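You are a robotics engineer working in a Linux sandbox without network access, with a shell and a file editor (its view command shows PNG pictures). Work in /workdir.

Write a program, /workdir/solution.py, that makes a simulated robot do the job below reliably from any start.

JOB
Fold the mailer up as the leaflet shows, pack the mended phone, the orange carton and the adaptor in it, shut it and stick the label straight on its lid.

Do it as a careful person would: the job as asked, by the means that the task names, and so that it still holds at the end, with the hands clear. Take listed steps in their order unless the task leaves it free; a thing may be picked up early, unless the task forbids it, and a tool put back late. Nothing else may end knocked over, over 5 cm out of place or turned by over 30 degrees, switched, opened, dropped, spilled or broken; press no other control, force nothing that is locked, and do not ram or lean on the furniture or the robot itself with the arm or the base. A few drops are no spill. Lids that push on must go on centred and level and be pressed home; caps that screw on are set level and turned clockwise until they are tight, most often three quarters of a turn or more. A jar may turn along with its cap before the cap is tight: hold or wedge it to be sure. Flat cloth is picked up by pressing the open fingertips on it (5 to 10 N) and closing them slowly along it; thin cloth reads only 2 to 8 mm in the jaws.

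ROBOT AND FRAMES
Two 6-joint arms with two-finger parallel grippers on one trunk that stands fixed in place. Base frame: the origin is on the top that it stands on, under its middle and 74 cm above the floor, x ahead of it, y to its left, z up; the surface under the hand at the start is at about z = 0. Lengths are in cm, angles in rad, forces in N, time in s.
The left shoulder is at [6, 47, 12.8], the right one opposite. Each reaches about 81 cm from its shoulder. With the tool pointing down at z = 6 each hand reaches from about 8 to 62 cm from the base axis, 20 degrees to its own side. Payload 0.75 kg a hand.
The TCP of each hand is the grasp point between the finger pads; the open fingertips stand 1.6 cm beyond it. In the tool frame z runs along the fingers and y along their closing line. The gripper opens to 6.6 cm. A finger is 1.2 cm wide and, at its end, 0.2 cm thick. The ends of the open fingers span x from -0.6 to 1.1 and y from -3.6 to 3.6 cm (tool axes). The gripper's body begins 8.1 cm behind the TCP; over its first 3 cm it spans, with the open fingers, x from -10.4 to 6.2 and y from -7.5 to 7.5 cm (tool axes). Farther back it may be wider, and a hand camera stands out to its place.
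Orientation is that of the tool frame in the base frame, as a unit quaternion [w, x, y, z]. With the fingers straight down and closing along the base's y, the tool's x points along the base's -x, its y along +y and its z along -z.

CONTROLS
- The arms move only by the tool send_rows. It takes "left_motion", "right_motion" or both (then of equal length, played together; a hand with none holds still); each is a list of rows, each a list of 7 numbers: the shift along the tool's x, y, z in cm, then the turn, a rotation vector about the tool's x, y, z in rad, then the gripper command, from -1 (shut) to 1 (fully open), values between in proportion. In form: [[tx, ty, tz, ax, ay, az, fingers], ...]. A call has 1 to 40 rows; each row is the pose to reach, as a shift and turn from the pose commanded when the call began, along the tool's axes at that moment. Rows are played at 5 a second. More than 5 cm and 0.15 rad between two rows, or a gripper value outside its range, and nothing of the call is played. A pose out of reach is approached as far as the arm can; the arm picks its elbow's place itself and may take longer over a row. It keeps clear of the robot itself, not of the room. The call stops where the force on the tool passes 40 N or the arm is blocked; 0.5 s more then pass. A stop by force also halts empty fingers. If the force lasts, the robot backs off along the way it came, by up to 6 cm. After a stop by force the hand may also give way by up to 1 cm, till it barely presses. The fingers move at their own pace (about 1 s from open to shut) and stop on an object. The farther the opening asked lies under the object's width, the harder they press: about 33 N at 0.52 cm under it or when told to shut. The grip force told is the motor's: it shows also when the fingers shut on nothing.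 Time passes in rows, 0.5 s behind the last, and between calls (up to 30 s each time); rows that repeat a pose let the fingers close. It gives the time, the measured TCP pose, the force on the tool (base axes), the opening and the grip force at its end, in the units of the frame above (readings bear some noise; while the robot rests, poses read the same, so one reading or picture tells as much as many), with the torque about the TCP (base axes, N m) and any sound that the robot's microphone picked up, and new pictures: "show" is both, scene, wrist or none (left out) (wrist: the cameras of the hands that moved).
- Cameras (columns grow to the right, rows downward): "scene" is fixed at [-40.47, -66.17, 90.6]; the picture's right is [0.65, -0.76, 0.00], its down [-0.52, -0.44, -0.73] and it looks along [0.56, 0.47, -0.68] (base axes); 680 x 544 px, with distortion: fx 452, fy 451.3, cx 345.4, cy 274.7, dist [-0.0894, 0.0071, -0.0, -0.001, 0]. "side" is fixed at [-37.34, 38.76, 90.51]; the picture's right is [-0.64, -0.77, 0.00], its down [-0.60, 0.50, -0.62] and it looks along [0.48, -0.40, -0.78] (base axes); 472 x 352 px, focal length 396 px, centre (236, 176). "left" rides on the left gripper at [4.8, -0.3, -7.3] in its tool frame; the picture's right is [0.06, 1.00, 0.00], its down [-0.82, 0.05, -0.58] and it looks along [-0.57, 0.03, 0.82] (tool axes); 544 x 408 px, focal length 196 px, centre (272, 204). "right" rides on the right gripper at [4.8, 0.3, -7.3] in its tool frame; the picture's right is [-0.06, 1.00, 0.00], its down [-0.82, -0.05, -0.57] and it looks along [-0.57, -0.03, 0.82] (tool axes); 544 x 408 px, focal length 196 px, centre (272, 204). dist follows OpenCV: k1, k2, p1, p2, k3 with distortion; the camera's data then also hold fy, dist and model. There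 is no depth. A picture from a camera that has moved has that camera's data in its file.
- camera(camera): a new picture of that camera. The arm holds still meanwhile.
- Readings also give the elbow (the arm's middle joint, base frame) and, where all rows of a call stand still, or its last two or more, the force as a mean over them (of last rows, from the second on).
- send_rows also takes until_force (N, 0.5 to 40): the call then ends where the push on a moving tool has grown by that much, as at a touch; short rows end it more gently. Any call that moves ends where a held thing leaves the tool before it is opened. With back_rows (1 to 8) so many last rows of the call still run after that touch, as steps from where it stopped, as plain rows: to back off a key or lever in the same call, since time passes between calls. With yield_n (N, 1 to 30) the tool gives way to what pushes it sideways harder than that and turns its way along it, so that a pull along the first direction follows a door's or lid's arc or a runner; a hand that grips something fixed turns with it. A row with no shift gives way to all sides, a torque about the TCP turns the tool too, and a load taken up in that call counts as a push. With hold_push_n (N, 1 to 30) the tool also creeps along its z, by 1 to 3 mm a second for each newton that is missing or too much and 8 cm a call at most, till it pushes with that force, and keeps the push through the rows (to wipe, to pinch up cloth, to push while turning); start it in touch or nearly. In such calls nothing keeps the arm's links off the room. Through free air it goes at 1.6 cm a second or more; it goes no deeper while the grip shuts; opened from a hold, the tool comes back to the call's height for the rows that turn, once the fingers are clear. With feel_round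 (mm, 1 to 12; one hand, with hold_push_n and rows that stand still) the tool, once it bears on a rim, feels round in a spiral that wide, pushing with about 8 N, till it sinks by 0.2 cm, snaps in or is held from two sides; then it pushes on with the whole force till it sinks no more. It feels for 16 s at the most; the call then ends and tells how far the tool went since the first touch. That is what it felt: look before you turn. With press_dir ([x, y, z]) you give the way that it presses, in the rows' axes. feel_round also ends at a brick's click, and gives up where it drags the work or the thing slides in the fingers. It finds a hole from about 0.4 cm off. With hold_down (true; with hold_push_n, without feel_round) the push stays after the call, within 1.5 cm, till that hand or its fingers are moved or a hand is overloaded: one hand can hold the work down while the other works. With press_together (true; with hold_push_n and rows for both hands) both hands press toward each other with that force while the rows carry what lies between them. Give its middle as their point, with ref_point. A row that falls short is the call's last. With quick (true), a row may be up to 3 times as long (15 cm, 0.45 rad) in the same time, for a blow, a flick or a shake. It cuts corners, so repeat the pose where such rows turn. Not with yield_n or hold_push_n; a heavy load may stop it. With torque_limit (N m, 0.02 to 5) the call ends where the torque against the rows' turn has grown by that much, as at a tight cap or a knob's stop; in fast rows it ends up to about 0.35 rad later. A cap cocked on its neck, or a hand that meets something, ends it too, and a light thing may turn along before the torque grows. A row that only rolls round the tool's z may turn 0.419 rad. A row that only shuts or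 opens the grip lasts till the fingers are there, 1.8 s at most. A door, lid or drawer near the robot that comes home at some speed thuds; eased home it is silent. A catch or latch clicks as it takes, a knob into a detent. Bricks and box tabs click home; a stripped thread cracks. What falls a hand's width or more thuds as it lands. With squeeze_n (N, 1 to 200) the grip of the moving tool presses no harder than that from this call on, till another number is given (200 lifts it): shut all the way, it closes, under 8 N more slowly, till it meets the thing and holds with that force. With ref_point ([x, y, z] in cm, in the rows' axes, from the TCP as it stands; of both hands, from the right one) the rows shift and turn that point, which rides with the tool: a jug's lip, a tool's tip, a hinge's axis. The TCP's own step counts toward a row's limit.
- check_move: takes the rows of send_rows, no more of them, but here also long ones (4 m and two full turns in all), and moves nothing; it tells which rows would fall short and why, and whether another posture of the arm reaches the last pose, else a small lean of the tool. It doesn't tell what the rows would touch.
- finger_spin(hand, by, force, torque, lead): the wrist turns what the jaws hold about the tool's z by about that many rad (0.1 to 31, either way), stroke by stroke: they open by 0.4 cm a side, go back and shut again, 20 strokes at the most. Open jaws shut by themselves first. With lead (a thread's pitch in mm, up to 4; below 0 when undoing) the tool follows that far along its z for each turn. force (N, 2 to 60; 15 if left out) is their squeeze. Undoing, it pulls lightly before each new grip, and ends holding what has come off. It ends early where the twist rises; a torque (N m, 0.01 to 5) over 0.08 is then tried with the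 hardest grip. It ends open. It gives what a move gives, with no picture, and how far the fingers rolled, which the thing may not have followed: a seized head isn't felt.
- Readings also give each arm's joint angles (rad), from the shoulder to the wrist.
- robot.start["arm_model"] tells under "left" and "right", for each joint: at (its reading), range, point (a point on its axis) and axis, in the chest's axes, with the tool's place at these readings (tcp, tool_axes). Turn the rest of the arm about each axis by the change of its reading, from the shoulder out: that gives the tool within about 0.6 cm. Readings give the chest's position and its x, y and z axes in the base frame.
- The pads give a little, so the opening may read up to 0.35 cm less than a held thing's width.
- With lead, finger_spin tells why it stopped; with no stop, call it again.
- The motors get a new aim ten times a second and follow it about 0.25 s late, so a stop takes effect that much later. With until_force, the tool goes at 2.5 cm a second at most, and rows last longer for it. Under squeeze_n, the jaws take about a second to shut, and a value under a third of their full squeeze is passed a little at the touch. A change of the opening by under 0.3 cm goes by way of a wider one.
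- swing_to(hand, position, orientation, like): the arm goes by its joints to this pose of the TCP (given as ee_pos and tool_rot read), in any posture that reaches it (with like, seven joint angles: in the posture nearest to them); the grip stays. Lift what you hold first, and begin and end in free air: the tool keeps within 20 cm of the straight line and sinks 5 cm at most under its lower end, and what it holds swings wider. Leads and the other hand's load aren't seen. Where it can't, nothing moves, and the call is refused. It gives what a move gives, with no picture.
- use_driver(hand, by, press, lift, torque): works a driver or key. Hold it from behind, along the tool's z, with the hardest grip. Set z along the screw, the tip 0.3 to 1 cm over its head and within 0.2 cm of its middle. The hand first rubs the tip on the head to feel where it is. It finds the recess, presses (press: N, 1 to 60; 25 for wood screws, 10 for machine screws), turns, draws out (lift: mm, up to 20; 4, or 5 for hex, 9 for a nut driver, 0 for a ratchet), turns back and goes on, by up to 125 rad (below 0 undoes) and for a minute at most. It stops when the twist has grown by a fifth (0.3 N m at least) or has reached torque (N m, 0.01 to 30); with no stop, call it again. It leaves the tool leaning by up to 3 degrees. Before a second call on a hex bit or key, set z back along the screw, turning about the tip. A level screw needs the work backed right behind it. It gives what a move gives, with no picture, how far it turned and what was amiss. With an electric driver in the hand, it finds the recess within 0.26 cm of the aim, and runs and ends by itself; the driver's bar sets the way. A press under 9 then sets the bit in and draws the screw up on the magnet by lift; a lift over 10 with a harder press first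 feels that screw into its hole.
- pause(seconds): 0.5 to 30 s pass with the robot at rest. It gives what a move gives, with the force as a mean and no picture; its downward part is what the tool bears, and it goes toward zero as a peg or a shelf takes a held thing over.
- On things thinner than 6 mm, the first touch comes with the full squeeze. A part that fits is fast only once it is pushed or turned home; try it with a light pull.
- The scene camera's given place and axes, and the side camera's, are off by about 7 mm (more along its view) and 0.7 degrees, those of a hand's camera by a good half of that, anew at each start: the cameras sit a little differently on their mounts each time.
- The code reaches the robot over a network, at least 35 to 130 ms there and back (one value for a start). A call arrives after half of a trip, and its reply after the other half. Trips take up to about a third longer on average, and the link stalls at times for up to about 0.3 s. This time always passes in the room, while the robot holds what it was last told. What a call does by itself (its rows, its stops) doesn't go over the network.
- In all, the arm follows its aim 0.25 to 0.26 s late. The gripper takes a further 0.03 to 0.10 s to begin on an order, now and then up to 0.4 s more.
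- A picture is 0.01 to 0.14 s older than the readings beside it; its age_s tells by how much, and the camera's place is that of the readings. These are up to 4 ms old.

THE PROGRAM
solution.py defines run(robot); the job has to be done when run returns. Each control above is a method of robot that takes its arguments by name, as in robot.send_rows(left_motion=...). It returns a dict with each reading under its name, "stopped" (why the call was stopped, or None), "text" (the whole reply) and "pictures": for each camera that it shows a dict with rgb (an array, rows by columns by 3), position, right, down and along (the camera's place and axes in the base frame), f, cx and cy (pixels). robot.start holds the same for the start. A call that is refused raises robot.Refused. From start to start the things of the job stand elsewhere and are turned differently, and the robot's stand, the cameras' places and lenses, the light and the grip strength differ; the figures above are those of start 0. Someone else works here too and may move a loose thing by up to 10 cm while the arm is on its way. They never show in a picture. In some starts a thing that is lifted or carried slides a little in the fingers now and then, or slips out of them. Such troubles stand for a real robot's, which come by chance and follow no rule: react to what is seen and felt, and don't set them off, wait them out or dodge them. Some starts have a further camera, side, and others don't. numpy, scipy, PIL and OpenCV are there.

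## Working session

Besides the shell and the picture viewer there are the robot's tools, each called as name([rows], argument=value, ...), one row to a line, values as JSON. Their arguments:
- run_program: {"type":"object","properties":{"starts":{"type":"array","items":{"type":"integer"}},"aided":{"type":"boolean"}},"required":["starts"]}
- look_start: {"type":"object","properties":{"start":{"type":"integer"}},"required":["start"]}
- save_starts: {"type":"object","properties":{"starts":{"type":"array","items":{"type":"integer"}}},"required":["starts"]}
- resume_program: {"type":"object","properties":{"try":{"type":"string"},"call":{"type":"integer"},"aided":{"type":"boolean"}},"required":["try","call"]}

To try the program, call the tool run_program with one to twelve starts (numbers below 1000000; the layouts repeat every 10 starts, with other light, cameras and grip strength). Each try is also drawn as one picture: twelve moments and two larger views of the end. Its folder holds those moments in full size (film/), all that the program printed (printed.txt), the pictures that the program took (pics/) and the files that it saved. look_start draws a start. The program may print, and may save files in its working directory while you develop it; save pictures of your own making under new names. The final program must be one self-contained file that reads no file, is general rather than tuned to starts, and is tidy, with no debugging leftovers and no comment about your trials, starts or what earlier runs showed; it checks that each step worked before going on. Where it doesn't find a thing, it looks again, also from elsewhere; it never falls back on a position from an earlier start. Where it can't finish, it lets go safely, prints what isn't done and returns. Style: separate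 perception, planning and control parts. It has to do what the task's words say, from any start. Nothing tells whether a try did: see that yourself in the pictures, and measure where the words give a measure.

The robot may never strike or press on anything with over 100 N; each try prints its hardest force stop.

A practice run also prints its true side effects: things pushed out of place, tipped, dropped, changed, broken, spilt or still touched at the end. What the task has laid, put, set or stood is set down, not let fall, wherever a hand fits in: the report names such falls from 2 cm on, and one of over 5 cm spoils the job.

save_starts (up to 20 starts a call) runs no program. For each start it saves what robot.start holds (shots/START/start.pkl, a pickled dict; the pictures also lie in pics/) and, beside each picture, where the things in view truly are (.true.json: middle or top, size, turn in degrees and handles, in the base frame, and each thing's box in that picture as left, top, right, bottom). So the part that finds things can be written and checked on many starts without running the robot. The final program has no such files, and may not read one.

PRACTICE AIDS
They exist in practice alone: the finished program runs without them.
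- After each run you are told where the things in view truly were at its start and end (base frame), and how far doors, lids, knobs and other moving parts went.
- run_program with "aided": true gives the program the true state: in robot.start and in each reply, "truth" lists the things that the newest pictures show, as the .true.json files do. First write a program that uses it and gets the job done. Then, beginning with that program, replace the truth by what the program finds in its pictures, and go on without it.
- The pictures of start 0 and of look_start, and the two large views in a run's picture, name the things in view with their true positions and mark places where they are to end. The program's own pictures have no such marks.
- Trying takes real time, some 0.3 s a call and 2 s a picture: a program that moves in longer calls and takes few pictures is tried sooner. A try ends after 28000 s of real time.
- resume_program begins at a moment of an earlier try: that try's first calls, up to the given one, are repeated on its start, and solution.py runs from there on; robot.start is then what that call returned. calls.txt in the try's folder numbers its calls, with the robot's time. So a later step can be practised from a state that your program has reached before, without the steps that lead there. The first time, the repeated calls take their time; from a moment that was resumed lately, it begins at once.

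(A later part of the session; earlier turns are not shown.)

```bash
cd /workdir; ls; ls src dev runs | head -150; wc -l src/*.py dev/dbg.py dev/steps.py
```

```text
an1.py
an2.py
an3.py
an4.py
an5.py
an6.py
an7.py
an8.py
dev
geo.py
lay.py
mk.sh
mont.py
off.py
pics
rect0.py
runs
shots
show_truth.py
solution.py
src
start0
t1.py
dev:
base.py
col.py
dbg.py
e1.py
e10.py
e11.py
e12.py
e13.py
e14.py
e15.py
e16.py
e17.py
e18.py
e19.py
e2.py
e20.py
e21.py
e22.py
e23.py
e24.py
e25.py
e26.py
e27.py
e28.py
e29.py
e3.py
e30.py
e31.py
e32.py
e33.py
e34.py
e35.py
e36.py
e37.py
e38.py
e39.py
e4.py
e40.py
e41.py
e42.py
e5.py
e6.py
e7.py
e8.py
e9.py
kin.py
model.py
steps.py

runs:
002_start0
003_start4
004_start2
004_start4
005_start14
006_start4
007_start4
008_start4
009_start4
010_start4
011_start4
012_start4
013_start4
014_start4
015_start4
015_start8
016_start4
017_start4
018_start4
019_start4
020_start4
021_start2
022_start2
023_start2
024_start2
025_start2
026_start2
027_start2
028_start2
029_start2
030_start2
031_start2
032_start2
033_start2
034_start2
035_start2
036_start2
037_start2
038_start2
039_start2
040_start2
041_start2
042_start2
043_start2
044_start2
045_start2
046_start2
047_start2
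048_start2
049_start2
050_start2
051_start2
052_start2
053_start2
054_start2
055_start2
056_start2
057_start2
058_start2
059_start2
060_start2
061_start2
062_start2
063_start2
064_start2
065_start2
066_start2
067_start2
068_start2
069_start2
070_start2
071_start2
072_start2
073_start2

src:
00_head.py
10_model.py
20_vision.py
30_planning.py
40_control.py
  113 src/00_head.py
  157 src/10_model.py
  247 src/20_vision.py
  159 src/30_planning.py
  177 src/40_control.py
  139 dev/dbg.py
  295 dev/steps.py
 1287 total
```

```bash
cd /workdir; cat src/00_head.py src/10_model.py
```

```text
"""Fold a roll-end mailer, pack three things in it, shut it and label it.

The file has five parts: geometry, models, perception, control and the job.
Lengths are in cm, forces in N, panel angles in degrees, joint angles in rad.
"""
import re

import cv2
import numpy as np
from scipy.ndimage import map_coordinates
from scipy.spatial.distance import cdist
from scipy.spatial.transform import Rotation


class Failed(Exception):
    """A step could not be done."""


# =============================================================================
# Geometry
# =============================================================================

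EX, EY, EZ = np.eye(3)


def vec(*values):
    return np.array(values, float)


def unit(v):
    v = np.asarray(v, float)
    return v / np.linalg.norm(v)


def expm(rotvec):
    """Rotation matrix of a rotation vector."""
    angle = np.sqrt(rotvec @ rotvec)
    if angle < 1e-12:
        return np.eye(3)
    x, y, z = rotvec / angle
    k = np.array([[0, -z, y], [z, 0, -x], [-y, x, 0]])
    return np.eye(3) + np.sin(angle) * k + (1 - np.cos(angle)) * k @ k


def logm(matrix):
    """Rotation vector of a rotation matrix."""
    return Rotation.from_matrix(matrix).as_rotvec()


def turn(axis, degrees):
    return expm(unit(axis) * np.radians(degrees))


def sind(degrees):
    return np.sin(np.radians(degrees))


def cosd(degrees):
    return np.cos(np.radians(degrees))


def heading(v):
    return np.degrees(np.arctan2(v[1], v[0]))


def wrap(degrees, period=360.0):
    return (degrees + period / 2) % period - period / 2


class Pose:
    """A rigid transform: rotation R, then shift p."""

    def __init__(self, p=(0, 0, 0), R=np.eye(3)):
        self.p, self.R = np.array(p, float), np.array(R, float)

    def __matmul__(self, other):
        if isinstance(other, Pose):
            return Pose(self.p + self.R @ other.p, self.R @ other.R)
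        return np.asarray(other, float) @ self.R.T + self.p

    def inv(self):
        return Pose(-self.R.T @ self.p, self.R.T)

    def shifted(self, shift):
        return Pose(self.p + shift, self.R)

    def nudged(self, delta):
        """Shifted by delta[:3] and turned about its own origin by delta[3:]."""
        return Pose(self.p + delta[:3], expm(delta[3:]) @ self.R)

    def minus(self, other):
        """The nudge that takes the other pose to this one."""
        return np.r_[self.p - other.p, logm(self.R @ other.R.T)]

    @property
    def yaw(self):
        return heading(self.R[:, 0])


def flat_pose(x, y, yaw, z=0.0):
    return Pose((x, y, z), turn(EZ, yaw))


def hinge(point, axis, degrees):
    """The transform that turns about a line."""
    rot = turn(axis, degrees)
    return Pose(point - rot @ np.asarray(point, float), rot)


def jacobian(function, x, step=1e-5):
    value = function(x)
    return value, np.array([(function(x + d) - value) / step for d in np.eye(len(x)) * step]).T


# =============================================================================
# Models: the mailer, the gripper and the arms
# =============================================================================

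# The mailer's frame has its origin under the middle of the base, x (u) towards
# the lid, y (v) to the left and z up.
CARD = 0.3
HALF_DEPTH, HALF_WIDTH, WALL = 6.15, 10.3, 7.1
LID_LENGTH, LID_HALF_WIDTH = 11.95, 9.2
SIDES = {"L": 1, "R": -1}


def _make_panels():
    """name: (parent, point on the crease, its axis, outline in the flat blank)."""
    panels = {
        "base": (None, None, None, [(-6.15, -10.3), (6.15, -10.3), (6.15, 10.3), (-6.15, 10.3)]),
        "front": ("base", (-6.15, 0), (0, 1),
                  [(-6.15, -10), (-6.15, 10), (-13.25, 10), (-13.25, 1.1), (-12.5, 0.8),
                   (-12.15, 0), (-12.5, -0.8), (-13.25, -1.1), (-13.25, -10)]),
        "back": ("base", (6.15, 0), (0, -1), [(6.15, -10), (13.25, -10), (13.25, 10), (6.15, 10)]),
        "lid": ("back", (13.25, 0), (0, -1), [(13.25, -9.2), (25.2, -9.2), (25.2, 9.2), (13.25, 9.2)]),
        "tuck": ("lid", (25.2, 0), (0, -1),
                 [(25.2, -8.8), (29.9, -8.8), (31.25, -8.2), (31.8, -6.8), (31.8, 6.8),
                  (31.25, 8.2), (29.9, 8.8), (25.2, 8.8)]),
    }
    ear = [(6.5, 10), (13.0, 10), (12.85, 13.2), (11.45, 15.7), (6.9, 15.7), (6.5, 15.2)]
    wing = [(13.6, 9.2), (24.5, 9.2), (22.4, 15.4), (18.6, 15.4), (16.6, 14.2), (15.1, 12.75), (14.1, 11.2)]
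    for side, s in SIDES.items():
        def add(name, parent, crease, outline, su=1):
            mirrored = [(su * u, s * v) for u, v in outline][::s * su]
            panels[name + side] = (parent, (0, s * crease), (s, 0), mirrored)
        add("outer", "base", 10.3, [(-6.27, 10.3), (6.27, 10.3), (6.27, 17.4), (-6.27, 17.4)])
        add("top", "outer" + side, 17.4, [(-5.85, 17.4), (5.85, 17.4), (5.85, 18.1), (-5.85, 18.1)])
        add("inner", "top" + side, 18.1, [(-5.85, 18.1), (5.85, 18.1), (5.55, 24.95), (-5.55, 24.95)])
        add("frontear", "front", 10.0, ear, -1)
        add("backear", "back", 10.0, ear)
        add("wing", "lid", 9.2, wing)
    return panels


PANELS = _make_panels()
OUTLINES = {name: np.array([(u, v, CARD / 2) for u, v in panel[3]]) for name, panel in PANELS.items()}


def panel_poses(angles):
    """For each panel the transform from the flat blank to its folded place."""
    poses = {"base": Pose()}
    for name, (parent, point, axis, _) in PANELS.items():
        if parent:
            angle = angles.get(name, 0.0)
            poses[name] = poses[parent]
            if angle:
                poses[name] = poses[parent] @ hinge(vec(*point, CARD / 2), vec(*axis, 0), angle)
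    return poses


# Poses of a hand are those of its tip: the point between the fingers' ends.
TIP = Pose((0.23, 0, 1.65))
FULL_OPENING = 6.6
FINGER_HALF_WIDTH, FINGER_END = 0.5, 0.23


def tool_axes(along, camera_side):
    """Tool axes with the fingers along one direction and the camera towards another."""
    z = unit(along)
    x = unit(camera_side - z * (z @ camera_side))
    return np.column_stack([x, np.cross(z, x), z])


DOWN = tool_axes(-EZ, -EX)
JOINTS = [0, 1, 3, 4, 5, 6]
JOINT_STIFFNESS = vec(8000, 26500, 22700, 1000, 3700, 1040)  # N cm / rad


class Chain:
    """An arm's nominal kinematics, as its motors read it."""

    def __init__(self, start, hand):
        model, chest = start["arm_model"][hand], vec(*start["chest position"])
        self.home = np.array(model["at"])[JOINTS]
        self.limits = np.array(model["range"])[JOINTS]
        self.points = np.array(model["point"])[JOINTS] + chest
        self.axes = np.array([unit(a) for a in np.array(model["axis"])[JOINTS]])
        self.tcp = Pose(chest + model["tcp"], Rotation.from_matrix(np.array(model["tool_axes"]).T).as_matrix())

    def links(self, q):
        """The TCP's pose, and a point and the axis of each joint."""
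        rot, shift, points, axes = np.eye(3), np.zeros(3), [], []
        for point, axis, angle in zip(self.points, self.axes, q - self.home):
            points.append(rot @ point + shift)
            axes.append(rot @ axis)
            step = expm(axis * angle)
            shift = shift + rot @ (point - step @ point)
            rot = rot @ step
        return Pose(shift, rot) @ self.tcp, np.array(points), np.array(axes)

    def forward(self, q):
        return self.links(q)[0]

    def inverse(self, goal, seed):
        q = np.array(seed, float)
        for _ in range(80):
            pose, points, axes = self.links(q)
            error = goal.minus(pose) * [1, 1, 1, 20, 20, 20]
            if np.abs(error).max() < 1e-3:
                break
            jac = np.vstack([np.cross(axes, pose.p - points).T, 20 * axes.T])
            step = np.linalg.solve(jac.T @ jac + 0.01 * np.eye(6), jac.T @ error)
            q += step * min(1.0, 0.3 / np.abs(step).max())
        return q

    def sag_and_play(self, q):
        """Per joint: how far it hangs from its aim, and half the width of its dead band."""
        pose, points, axes = self.links(q)
        lever = np.einsum("ij,ij->i", axes, np.cross(pose @ vec(-1, 0, -11) - points, -EZ))
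        sag = vec(0, 0.38 * lever[1], 9.7, 1.1 * lever[3], 0.4 * lever[4], 0)
        play = vec(1.8, 0.29 * abs(lever[1]), 9.0, 3.6, 4.2, 4.5)
        return sag / 1000, play / 1000

    def deflection(self, q, force):
        """How far each joint's aim has to lead it for the tip to push with this force."""
        pose, points, axes = self.links(q)
        return np.cross(axes, pose @ TIP.p - points) @ force / JOINT_STIFFNESS


class ArmModel:
    """Where an arm's tip and camera truly are at given motor readings.

    The 17 calibration values are the joints' offsets, a shift and tilt of the
    arm's foot, and the error of the camera's mount.
    """

    SPREAD = np.r_[[0.015] * 3, [0.04] * 3, [0.25] * 3, [0.005] * 2, [0.6, 0.6, 1.0], [0.006] * 3]

    def __init__(self, chain, mount):
        self.chain, self.nominal_mount = chain, mount
        self.values = np.zeros(17)

    def foot(self, values):
        rot, point = expm(np.r_[values[9:11], 0]), self.chain.points[0]
        return Pose(point - rot @ point + values[6:9], rot)

    def tcp(self, q, values):
        return self.foot(values) @ self.chain.forward(q + values[:6])

    def tip(self, q):
        return self.tcp(q, self.values) @ TIP

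    def camera(self, q, values=None):
        values = self.values if values is None else values
        return self.tcp(q, values) @ self.nominal_mount.nudged(values[11:])

    def joints_for(self, tip, seed):
        offsets = self.values[:6]
        return self.chain.inverse(self.foot(self.values).inv() @ tip @ TIP.inv(), seed + offsets) - offsets
```

```bash
cd /workdir; cat src/20_vision.py
```

```text
# =============================================================================
# Perception
# =============================================================================

CARD_OVER_TABLE = 0.36  # in log(green / red)


class View:
    """A picture with its lens, its camera's pose and a few colour measures."""

    def __init__(self, picture, name, joints=None, opening=None):
        self.name, self.joints, self.opening = name, joints, opening
        self.rgb = picture["rgb"]
        axes = np.array([picture["right"], picture["down"], picture["along"]], float).T
        self.pose = Pose(picture["position"], Rotation.from_matrix(axes).as_matrix())
        self.focal = vec(picture["f"], picture.get("fy", picture["f"]))
        self.centre = vec(picture["cx"], picture["cy"]) - 0.5
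        self.dist = None if picture.get("dist") is None else np.array(picture["dist"], float)
        smooth = cv2.GaussianBlur(self.rgb.astype(np.float32), (0, 0), 0.7) + 4
        self.red = smooth[..., 0]
        self.green = np.log(smooth[..., 1] / self.red)
        self.blue = np.log(smooth[..., 2] / self.red)

    def project(self, points, pose=None):
        pose = pose or self.pose
        local = (np.asarray(points, float) - pose.p) @ pose.R
        x = local[..., :2] / np.maximum(local[..., 2:], 0.3)
        if self.dist is not None:
            k1, k2, p1, p2, k3 = self.dist
            r2 = np.minimum((x * x).sum(-1, keepdims=True), 2.0)
            x = (x * (1 + k1 * r2 + k2 * r2 ** 2 + k3 * r2 ** 3)
                 + 2 * x[..., :1] * x[..., 1:] * [p1, p2] + (r2 + 2 * x * x) * [p2, p1])
        return x * self.focal + self.centre

    def depth(self, points, pose=None):
        pose = pose or self.pose
        return (np.asarray(points, float) - pose.p) @ pose.R[:, 2]

    def normals(self, points, along, outward, pose=None):
        """Pixels of edge points, and the edges' outward normals in the picture."""
        pixels = self.project(points, pose)
        tangent = self.project(points + 0.05 * along, pose) - pixels
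        tangent /= np.linalg.norm(tangent, axis=1, keepdims=True) + 1e-9
        normal = np.c_[tangent[:, 1], -tangent[:, 0]]
        side = ((self.project(points + 0.05 * outward, pose) - pixels) * normal).sum(1)
        return pixels, normal * np.sign(side)[:, None]


def sample(image, pixels, outside=np.nan):
    return map_coordinates(image, [pixels[..., 1], pixels[..., 0]], order=1, cval=outside)


def best_step(response, offsets):
    """For each row of edge responses: the strongest one's offset, and its strength."""
    rows = np.arange(len(response))
    liking = np.exp(-0.5 * (offsets / offsets[-1]) ** 2)
    k = np.clip((response * liking).argmax(1), 1, len(offsets) - 2)
    a, b, c = response[rows, k - 1], response[rows, k], response[rows, k + 1]
    fraction = np.clip(0.5 * (a - c) / np.minimum(a - 2 * b + c, -1e-6), -1, 1)
    return offsets[k] + fraction * (offsets[1] - offsets[0]), b


def robust_fit(residuals, x, noise, prior_information, rounds=4):
    """Gauss-Newton with outliers played down and a zero-mean prior on x."""
    for _ in range(rounds):
        r, jac = jacobian(residuals, x)
        weight = 0.25 / noise ** 2 / (1 + (r / (2 * noise)) ** 2) ** 2
        information = jac.T @ (jac * weight[:, None])
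        x = x - np.linalg.solve(information + prior_information, jac.T @ (weight * r) + prior_information @ x)
    return x, information, residuals(x)


# ---- the hand camera's mount, from the fingers that it sees ----

def finger_edges(opening):
    """Points on the fingers' outlines in the TCP frame, with the edges' directions and outsides."""
    rows = []
    for s in (1, -1):
        inner, outer = opening / 2 + 0.05, opening / 2 + FINGER_END
        rows += [((x, s * inner, 0), (1, 0, 0), (0, -s, 1)) for x in np.linspace(-0.25, 0.25, 5)]
        for start, along, outward, length in (((-0.5, s * inner, 0), (-0.306, s * 0.073, -1), (-1, -s, 0), 3.5),
                                              ((0.5, s * outer, 0), (0.233, s * 0.343, -1), (1, s * 0.3, 0.5), 2.5)):
            rows += [(start + t * vec(*along), along, outward) for t in np.linspace(0.4, length, 10)]
    points, along, outward = (np.array(column, float) for column in zip(*rows))
    return TIP @ points, along, outward


def fit_mount(views, mount):
    """The mount's error, from pictures taken with the fingers open."""
    view = views[0]
    red = np.max([v.red for v in views], axis=0)
    points, along, outward = finger_edges(view.opening)
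    prior = np.diag(ArmModel.SPREAD[11:] ** -2.0)
    best = None
    for lead in (0.0, 1.3, -1.3):
        x = np.r_[lead * mount.R[:, 2], 0, 0, 0]
        for reach, noise in ((30, 8), (24, 4), (12, 2), (6, 1), (3, 0.5), (3, 0.3)):
            pixels, normal = view.normals(points, along, outward, mount.nudged(x))
            offsets = np.arange(-reach - 1, reach + 1.1, 0.5)
            profile = sample(red, pixels[:, None] + normal[:, None] * offsets[:, None], 0)
            offset, strength = best_step(profile[:, 4:] - profile[:, :-4], offsets[2:-2])
            found, normal = pixels + normal * offset[:, None], normal * (strength > 20)[:, None]
            x, _, r = robust_fit(lambda d: ((view.project(points, mount.nudged(d)) - found) * normal).sum(1),
                                 x, noise, prior)
        share = np.mean((np.abs(r) < 0.8) & (strength > 20))
        if best is None or share > best[1]:
            best = x, share
    return best


# ---- the flat blank ----

def top_view(view, centre, half, scale, z):
    """Pixels of the picture that show a square of the plane at height z."""
    ticks = np.arange(-half, half, 1 / scale)
    grid = np.stack(np.broadcast_arrays(centre[0] + ticks[None, :], centre[1] + ticks[:, None], z), -1)
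    pixels = view.project(grid)
    pixels[view.depth(grid) < 2] = -10
    return pixels


def table_tone(green):
    """The table's log(green / red), from a mix of table and card pixels."""
    bins = np.arange(-1.0, 0.3, 0.02)
    counts = np.convolve(np.histogram(green, bins)[0], [1, 2, 3, 2, 1], "same").astype(float)
    gap = round(CARD_OVER_TABLE / 0.02)
    return bins[np.argmax(counts[:-gap] * (counts[gap:] + 0.01 * counts.max()))] + 0.01


def find_blank(views):
    """The flat blank's rough pose, by sliding its shape over the table. Also how well it fits."""
    centre, half, scale, size = vec(26, -4), 56, 2, 34
    evidence = 0
    for view in views:
        pixels = top_view(view, centre, half, scale, CARD)
        green, red = sample(view.green, pixels), sample(view.red, pixels, 0)
        lit = (red > 80) & np.isfinite(green)
        near = lit[(half - 28) * scale:(half + 28) * scale, (half - 28) * scale:(half + 28) * scale]
        if near.sum() < 2000:
            continue
        green = green - table_tone(green[(half - 28) * scale:(half + 28) * scale,
                                         (half - 28) * scale:(half + 28) * scale][near])
        evidence = evidence + lit * ((np.abs(green - CARD_OVER_TABLE) < 0.1) * 1.0 - (np.abs(green) < 0.15))
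    best = None
    for yaw in np.arange(-180, 180, 3.0):
        shape = np.zeros((2 * size * scale + 1,) * 2, np.uint8)
        for outline in OUTLINES.values():
            corners = ((flat_pose(size, size, yaw) @ outline)[:, :2] * scale * 16).round().astype(np.int32)
            cv2.fillPoly(shape, [corners], 1, shift=4)
        template = 2.0 * shape - cv2.dilate(shape, np.ones((13, 13)))
        scores = cv2.matchTemplate(np.float32(evidence), np.float32(template), cv2.TM_CCORR)
        _, score, _, place = cv2.minMaxLoc(scores)
        score /= np.abs(template).sum() * len(views)
        if best is None or score > best[1]:
            best = flat_pose(*(centre - half + size + vec(*place) / scale), yaw), score
    return best


def _edge_samples():
    rows = []
    for k, outline in enumerate(OUTLINES.values()):
        for a, b in zip(outline, np.roll(outline, -1, 0)):
            count = round(np.linalg.norm(b - a) / 0.6)
            rows += [(a + (b - a) * (i + 0.5) / count, unit(b - a), k) for i in range(count)]
    points, along, owner = (np.array(column) for column in zip(*rows))
    return points, along, np.cross(along, EZ), owner


EDGE_POINTS, EDGE_ALONG, EDGE_OUTWARD, EDGE_OWNER = _edge_samples()
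ON_RIM = np.array([not any(cv2.pointPolygonTest(np.float32(o[:, :2]), tuple(p[:2]), False) >= 0
                           for o in OUTLINES.values()) for p in EDGE_POINTS + 0.7 * EDGE_OUTWARD])


def fit_camera_to_blank(view, guess, spread):
    """The camera's pose in the flat blank's frame, the information on it, and the edge points matched."""
    rim, along, outward = EDGE_POINTS[ON_RIM], EDGE_ALONG[ON_RIM], EDGE_OUTWARD[ON_RIM]
    prior = np.diag(np.repeat([spread, spread / 25], 3) ** -2.0)
    x = np.zeros(6)
    for reach, noise in ((36, 10), (24, 6), (16, 3), (8, 1.5), (5, 0.7), (3, 0.4)):
        if reach > 8 + 20 * spread:
            continue
        pose = guess.nudged(x)
        points = rim - np.outer(np.sign(((pose.p - rim) * outward).sum(1)), EZ) * CARD / 2
        pixels, normal = view.normals(points, along, outward, pose)
        offsets = np.arange(-reach - 3, reach + 3.1, 0.5)
        line = pixels[:, None] + normal[:, None] * offsets[:, None]
        green, red = sample(view.green, line), sample(view.red, line, 0)
        drop = green[:, :-12] - green[:, 12:]
        plausible = (red[:, :-12] > 90) & (red[:, 12:] > 70) & (drop > 0.2) & (drop < 0.52)
        offset, strength = best_step(np.where(plausible, green[:, 4:-8] - green[:, 8:-4], 0), offsets[6:-6])
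        good = (strength > 0.1) & (view.depth(points, pose) > 3)
        if good.sum() < 30:
            return guess, np.zeros((6, 6)), 0
        found = pixels + normal * offset[:, None]
        x, information, r = robust_fit(
            lambda d: ((view.project(points[good], guess.nudged(d)) - found[good]) * normal[good]).sum(1),
            x, noise, prior)
    return guess.nudged(x), information, int((np.abs(r) < 1).sum())


class Calibration:
    """Joint estimate of both arms' errors and of the blank's pose, from pictures of the blank."""

    def __init__(self, models, blank):
        self.models, self.blank = models, blank
        self.mounts, self.sightings = {}, []

    def add_fingers(self, hand, views):
        model = self.models[hand]
        error, share = fit_mount(views, model.nominal_mount)
        if share > 0.6:
            self.mounts[hand] = model.values[11:] = error
        return share > 0.6

    def add_blank(self, view, spread):
        guess = self.blank.inv() @ self.models[view.name].camera(view.joints)
        pose, information, matched = fit_camera_to_blank(view, guess, spread)
        if matched >= 50:
            floor = np.diag(np.repeat([0.04, 0.0015], 3) ** 2)
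            whitening = np.linalg.cholesky(np.linalg.inv(np.linalg.inv(information + 1e-3 * np.eye(6)) + floor)).T
            self.sightings.append((view.name, view.joints, pose, whitening))
        return matched >= 50

    def solve(self):
        """Updates the models and the blank's pose; gives each sighting's misfit in standard deviations."""
        hands = list(self.models)

        def residuals(x):
            values = dict(zip(hands, x[3:].reshape(2, -1)))
            to_blank = flat_pose(*x[:3]).inv()
            seen = [whitening @ (to_blank @ self.models[hand].camera(joints, values[hand])).minus(pose)
                    for hand, joints, pose, whitening in self.sightings]
            mounts = [(values[hand][11:] - error) / np.repeat([0.04, 0.004], 3) for hand, error in self.mounts.items()]
            return np.concatenate(seen + mounts)

        x = np.r_[self.blank.p[:2], self.blank.yaw, np.concatenate([m.values for m in self.models.values()])]
        prior = np.diag(np.r_[[1e-6] * 3, np.tile(ArmModel.SPREAD ** -2.0, 2)])
        for tolerance in (100, 30, 8, 3, 3):
            r, jac = jacobian(residuals, x)
            weight = 1 / (1 + (r / tolerance) ** 2)
            x = x - np.linalg.solve(jac.T @ (jac * weight[:, None]) + prior, jac.T @ (weight * r) + prior @ x)
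        self.blank = flat_pose(*x[:3])
        for hand, values in zip(hands, x[3:].reshape(2, -1)):
            self.models[hand].values = values.copy()
        return np.sqrt((r[:6 * len(self.sightings)].reshape(-1, 6) ** 2).mean(1))
```

```bash
cd /workdir; cat src/30_planning.py src/40_control.py
```

```text
# =============================================================================
# Planning: what is in the way, and paths round it
# =============================================================================

def _finger_balls():
    """(x, y, z, radius) of balls that fill a shut finger, in the tip's frame."""
    rows = [(0, 0.15, -0.4, 0.45), (0, 0.3, -1.2, 0.6)]
    for depth, columns in ((2.2, 2), (3.4, 2), (4.8, 2), (6.4, 3), (8.3, 3)):
        inner, outer = 0.073 * depth, min(0.23 + 0.34 * depth, 2.6)
        radius = (outer - inner) / 2 + 0.2
        for x in np.linspace(-min(0.5 + 0.31 * depth, 2.6) + radius, 0.5 + 0.33 * min(depth, 6.4) - radius, columns):
            rows.append((x, (inner + outer) / 2, -depth, radius))
    return np.array(rows)


FINGER_BALLS = _finger_balls()
BODY_BALLS = np.array([(x, y, -11.2, 1.7) for x in (-0.9, 1.4) for y in np.linspace(-6.1, 6.1, 6)]
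                      + [(3.5, 0, -9.9, 1.1), (5.2, 0, -9.7, 1.2)]
                      + [(0, 0, -depth, 3.4) for depth in (13.5, 16.5, 19.5, 22)]
                      + [(-5, 0, -14.3, 2.3), (-8.4, -0.6, -14, 2.4), (-8.4, 0.6, -14, 2.4)])
FINGERTIP_BALLS = 4


def hand_balls(tip, gap):
    """The gripper as balls; the first few are the fingers' ends."""
    finger = FINGER_BALLS + [0, gap / 2, 0, 0]
    balls = np.vstack([np.stack([finger, finger * [1, -1, 1, 1]], 1).reshape(-1, 4), BODY_BALLS])
    return np.c_[tip @ balls[:, :3], balls[:, 3]]


def ball_row(start, end, radius, count):
    return np.c_[np.linspace(start, end, count), np.full(count, radius)]


NO_LOAD = np.zeros((0, 4))


def arm_balls(model, joints, gap, load=NO_LOAD):
    """The gripper, the forearm and a load (given in the tip's frame) as balls."""
    tcp, points, _ = model.chain.links(joints + model.values[:6])
    foot = model.foot(model.values)
    tip = foot @ tcp @ TIP
    return np.vstack([hand_balls(tip, gap), ball_row(foot @ points[4], foot @ points[2], 3.6, 9)[1:],
                      np.c_[tip @ load[:, :3], load[:, 3]]])


def _distance_map(outline, cell=0.2, border=8):
    """The distance from a panel's outline on a grid, and the grid's first corner."""
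    corner = outline[:, :2].min(0) - border
    outside = np.ones(((outline[:, :2].max(0) + border - corner) / cell).astype(int)[::-1], np.uint8)
    cv2.fillPoly(outside, [((outline[:, :2] - corner) / cell).round().astype(np.int32)], 0)
    return cv2.distanceTransform(outside, cv2.DIST_L2, 5) * cell, corner, cell


DISTANCE_MAPS = {name: _distance_map(outline) for name, outline in OUTLINES.items()}
TRUNK_BALLS = np.vstack([ball_row((0, 0, 1), (0, 0, 6), 4.9, 3), ball_row((-1, 0, 10), (-14, 0, 50), 2.8, 16)]
                        + [[(6, 47 * s, 4, 11), (6, 47 * s, 12, 9)] for s in (1, -1)])
BACK_BOARD_X = 59.0


class Block:
    """An upright box that stands on the table."""

    def __init__(self, x, y, yaw, size):
        self.pose, self.size = flat_pose(x, y, yaw, size[2] / 2), vec(*size)

    def distances(self, points):
        beyond = np.abs(self.pose.inv() @ points) - self.size / 2
        return np.linalg.norm(np.maximum(beyond, 0), axis=1) + np.minimum(beyond.max(1), 0)


class Room:
    """What a hand has to keep clear of: the mailer's panels, blocks, the robot and further balls."""

    def __init__(self, blocks, mailer=None, angles=None, balls=(), without=()):
        self.blocks, self.balls = blocks, np.vstack([TRUNK_BALLS, *balls])
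        self.panels = {name: (mailer @ pose).inv() for name, pose in panel_poses(angles).items()
                       if name not in without} if mailer else {}

    def gaps(self, balls):
        """For each obstacle, how far the nearest of these balls is from it."""
        centres, radii = balls[:, :3], balls[:, 3]
        found = {"table": (centres[:, 2] - radii).min(), "board": (BACK_BOARD_X - centres[:, 0] - radii).min(),
                 "robot": (cdist(centres, self.balls[:, :3]) - radii[:, None] - self.balls[:, 3]).min()}
        for name, block in self.blocks.items():
            found[name] = (block.distances(centres) - radii).min()
        for name, to_panel in self.panels.items():
            local, (distances, corner, cell) = to_panel @ centres, DISTANCE_MAPS[name]
            column, row = np.clip((local[:, :2] - corner) / cell + 0.5, 0, vec(*distances.shape[::-1]) - 1).astype(int).T
            found[name] = (np.hypot(distances[row, column], local[:, 2] - CARD / 2) - CARD / 2 - radii).min()
        return found

    def clearance(self, balls):
        return min(self.gaps(balls).values())


def joint_margin(chain, joints):
    """How far the arm is from its joints' limits and from a straight wrist."""
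    return min((joints - chain.limits[:, 0]).min(), (chain.limits[:, 1] - joints).min(), abs(joints[4]) - 0.12)


JOINT_REACH = vec(45, 45, 35, 20, 22, 11)


def plan_route(model, start, goal, gap, room, load=NO_LOAD, margin=1.5):
    """Joint angles that lead from start to goal through free air, or None.

    Two trees grow towards each other. Near its ends the route may be as close
    to things as the ends are themselves.
    """
    def apart(a, b):
        return np.linalg.norm((a - b) * JOINT_REACH, axis=-1)

    ends = [(q, min(room.clearance(arm_balls(model, q, gap, load)) - 0.2, margin)) for q in (start, goal)]

    def free(q):
        needed = min([margin] + [least + 0.1 * apart(q, end) for end, least in ends])
        return joint_margin(model.chain, q) > 0.03 and room.clearance(arm_balls(model, q, gap, load)) >= needed

    def advance(a, b, limit=np.inf):
        """The farthest free point on the way from a to b."""
        count, last = int(apart(a, b) / 1.2) + 1, a
        for k in range(1, count + 1):
            q = a + (b - a) * k / count
            if k * 1.2 > limit or not free(q):
                return last
            last = q
        return b

    def shorten(route):
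        """Leaves out corners, and cuts across those that stay."""
        for cut in (0.5, 0.3, 0.2):
            k = 0
            while k < len(route) - 2:
                far = next((j for j in range(len(route) - 1, k + 1, -1) if advance(route[k], route[j]) is route[j]), k + 1)
                route = route[:k + 1] + route[far:]
                k += 1
            for k in range(len(route) - 2, 0, -1):
                a, b = (route[k] + (route[k + side] - route[k]) * cut for side in (-1, 1))
                if advance(a, b) is b:
                    route = route[:k] + [a, b] + route[k + 1:]
        return route[1:]

    random = np.random.default_rng(0)
    trees = [[[start]], [[goal]]]
    for attempt in range(600):
        grown, other = trees[attempt % 2], trees[1 - attempt % 2]
        target = start if attempt == 0 else start + (goal - start) * random.random() + random.normal(
            0, 8 + attempt / 20, 6) / JOINT_REACH - [0, 0.1, 0.2, 0, 0, 0]
        branch = min(grown, key=lambda path: apart(path[-1], target))
        branch = branch + [advance(branch[-1], target, 15)]
        grown.append(branch)
        meeting = min(other, key=lambda path: apart(path[-1], branch[-1]))
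        reached = advance(meeting[-1], branch[-1])
        if reached is branch[-1]:
            return shorten((branch + meeting[::-1])[::1 if attempt % 2 == 0 else -1])
        other.append(meeting + [reached])
    return None

# =============================================================================
# Control
# =============================================================================

HANDS = {"left": 1, "right": -1}
ROW_TIME = 0.2


def read_pose(reply, hand):
    w, x, y, z = reply[hand + "_tool_rot"]
    return Pose(reply[hand + "_ee_pos"], Rotation.from_quat([x, y, z, w]).as_matrix())


class Hand:
    """One arm: its model, its latest readings, what it was told and what is wanted of it."""

    def __init__(self, start, name):
        self.name, self.side = name, HANDS[name]
        self.chain = Chain(start, name)
        camera = View(start["pictures"][name], name).pose
        self.model = ArmModel(self.chain, read_pose(start, name).inv() @ camera)
        self.read(start)
        self.accept_place()
        self.gap = self.opening

    def read(self, reply):
        self.read_tcp = read_pose(reply, self.name)
        self.joints = self.chain.inverse(self.read_tcp, np.array(reply[self.name + "_joint angles"])[JOINTS])
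        self.force = vec(*reply[self.name + "_wrist_force"])
        self.opening = reply[self.name + "_opening"]

    def accept_place(self):
        """After a stop the robot aims at where it stands."""
        self.aim, self.wanted = self.read_tcp, self.joints.copy()
        self.lean, self.push = np.zeros(6), np.zeros(3)

    @property
    def tip(self):
        return self.model.tip(self.joints)

    @property
    def goal(self):
        return self.model.tip(self.wanted)

    def aim_for(self, joints):
        """The TCP pose to command so that the joints, with their sag and friction, get to these angles."""
        step = joints - self.wanted
        self.lean = np.where(np.abs(step) > 3e-4, np.sign(step), self.lean)
        self.wanted = joints
        sag, play = self.chain.sag_and_play(joints)
        lead = self.chain.deflection(joints, self.push)
        self.lean = np.where(np.abs(lead) > 0.2 * play, np.sign(lead), self.lean)
        return self.chain.forward(joints - sag + self.lean * play + lead)

    def solve(self, tip, seed):
        joints, limits = self.model.joints_for(tip, seed), self.chain.limits
        if (np.abs(self.model.tip(joints).minus(tip)).max() > 0.02
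                or (joints < limits[:, 0] + 0.04).any() or (joints > limits[:, 1] - 0.04).any()):
            raise Failed(f"the {self.name} hand cannot reach {tip.p.round(1)} (joints {joints.round(2)})")
        return joints

    def line(self, waypoints, speed):
        """Rows (joints, opening) along straight lines through tip poses, or (pose, opening) pairs."""
        rows, pose, joints, gap = [], self.goal, self.wanted, self.gap
        for waypoint in waypoints:
            end, end_gap = waypoint if isinstance(waypoint, tuple) else (waypoint, gap)
            delta = end.minus(pose)
            count = int(max(np.linalg.norm(delta[:3]) / min(speed * ROW_TIME, 3.0), np.linalg.norm(delta[3:]) / 0.1,
                            abs(end_gap - gap) / 1.4)) + 1
            for k in range(1, count + 1):
                joints = self.solve(pose.nudged(delta * k / count), joints)
                rows.append((joints, gap + (end_gap - gap) * k / count))
            pose, gap = end, end_gap
        return rows

    def posture(self, tip):
        """The joint angles for a tip pose with the wrist the usual way round, or None."""
        to_tip = tip.p - self.chain.points[0]
        for roll in (0, 2, -2):
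            seed = vec(self.chain.home[0], 0.1, 2.0, 0, 1.0, roll)
            seed[0] += np.radians(heading(to_tip) - heading(self.chain.tcp.p - self.chain.points[0]))
            joints = self.model.joints_for(tip, seed)
            joints[[3, 5]] = wrap(joints[[3, 5]], 2 * np.pi)
            if np.abs(self.model.tip(joints).minus(tip)).max() < 0.02 and joints[4] > 0:
                return joints if joint_margin(self.chain, joints) > 0.04 else None
        return None

    def through(self, route, gap, speed):
        """Rows along straight lines in joint space."""
        rows, joints = [], self.wanted
        for end in route:
            count = int(np.linalg.norm((end - joints) * JOINT_REACH) / (speed * ROW_TIME)) + 1
            rows += [(joints + (end - joints) * k / count, gap) for k in range(1, count + 1)]
            joints = end
        return rows

    def balls(self):
        return arm_balls(self.model, self.joints, self.gap)


class Rig:
    """Both arms and the cameras."""

    def __init__(self, robot):
        self.robot = robot
        self.hands = {name: Hand(robot.start, name) for name in HANDS}
        self.left, self.right = self.hands["left"], self.hands["right"]
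        self.reply = robot.start

    def take(self, reply):
        self.reply = reply
        for hand in self.hands.values():
            hand.read(reply)
        return reply

    def look(self, name):
        picture = self.robot.camera(camera=name)["pictures"][name]
        if name not in HANDS:
            return View(picture, name)
        hand = self.hands[name]
        view = View(picture, name, hand.joints, hand.opening)
        view.pose = hand.model.camera(hand.joints)
        return view

    def swing(self, hand, tip, seed=None):
        """Goes through free air by the joints; this also makes the commanded pose known."""
        joints = hand.model.joints_for(tip, hand.wanted if seed is None else seed)
        hand.aim = hand.aim_for(joints)
        x, y, z, w = Rotation.from_matrix(hand.aim.R).as_quat().tolist()
        reply = self.take(self.robot.swing_to(hand=hand.name, position=hand.aim.p.tolist(), orientation=[w, x, y, z],
                                              like=np.insert(joints, 2, 0.0).tolist()))
        if reply["stopped"]:
            hand.accept_place()
        return not reply["stopped"]

    def play(self, paths, carrying=False, **options):
        """Plays rows for one hand or both together. Tells whether they ran to their end."""
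        rows, last = [], {hand: hand.aim for hand in paths}
        for k in range(max(len(path) for path in paths.values())):
            row = {hand: path[min(k, len(path) - 1)] for hand, path in paths.items()}
            aims = {hand: hand.aim_for(joints) for hand, (joints, _) in row.items()}
            steps = {hand: aims[hand].minus(last[hand]) for hand in paths}
            parts = int(max(max(np.linalg.norm(d[:3]) / 4.8, np.linalg.norm(d[3:]) / 0.145) for d in steps.values())) + 1
            rows += [{hand: (last[hand].nudged(steps[hand] * i / parts), row[hand][1]) for hand in paths}
                     for i in range(1, parts + 1)]
            last = aims
        while rows:
            motions = {}
            for hand in paths:
                to_tool, motion = hand.aim.inv(), []
                for row in rows[:40]:
                    hand.aim, hand.gap = row[hand]
                    step = to_tool @ hand.aim
                    grip = float(np.clip(2 * hand.gap / FULL_OPENING - 1, -1, 1))
                    motion.append([*step.p.tolist(), *logm(step.R).tolist(), grip])
                motions[hand.name + "_motion"] = motion
            stopped = self.take(self.robot.send_rows(**motions, **options))["stopped"]
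            if stopped and "left the tool" in stopped and not carrying:
                done = int(re.search(r"stopped in row (\d+)", self.reply["text"]).group(1))
                for hand in paths:
                    hand.aim = hand.read_tcp
                rows = [{hand: (hand.aim.nudged(row[0].minus(hand.aim) / 2), row[1])
                         for hand, row in rows[done - 1].items()}] + rows[done - 1:]
            elif stopped:
                for hand in paths:
                    hand.accept_place()
                return False
            elif "out of reach" in self.reply["text"]:
                raise Failed("an arm fell short of its path")
            else:
                rows = rows[40:]
        return True

    def move(self, hand, *waypoints, speed=15.0, **options):
        return self.play({hand: hand.line(waypoints, speed)}, **options)
```

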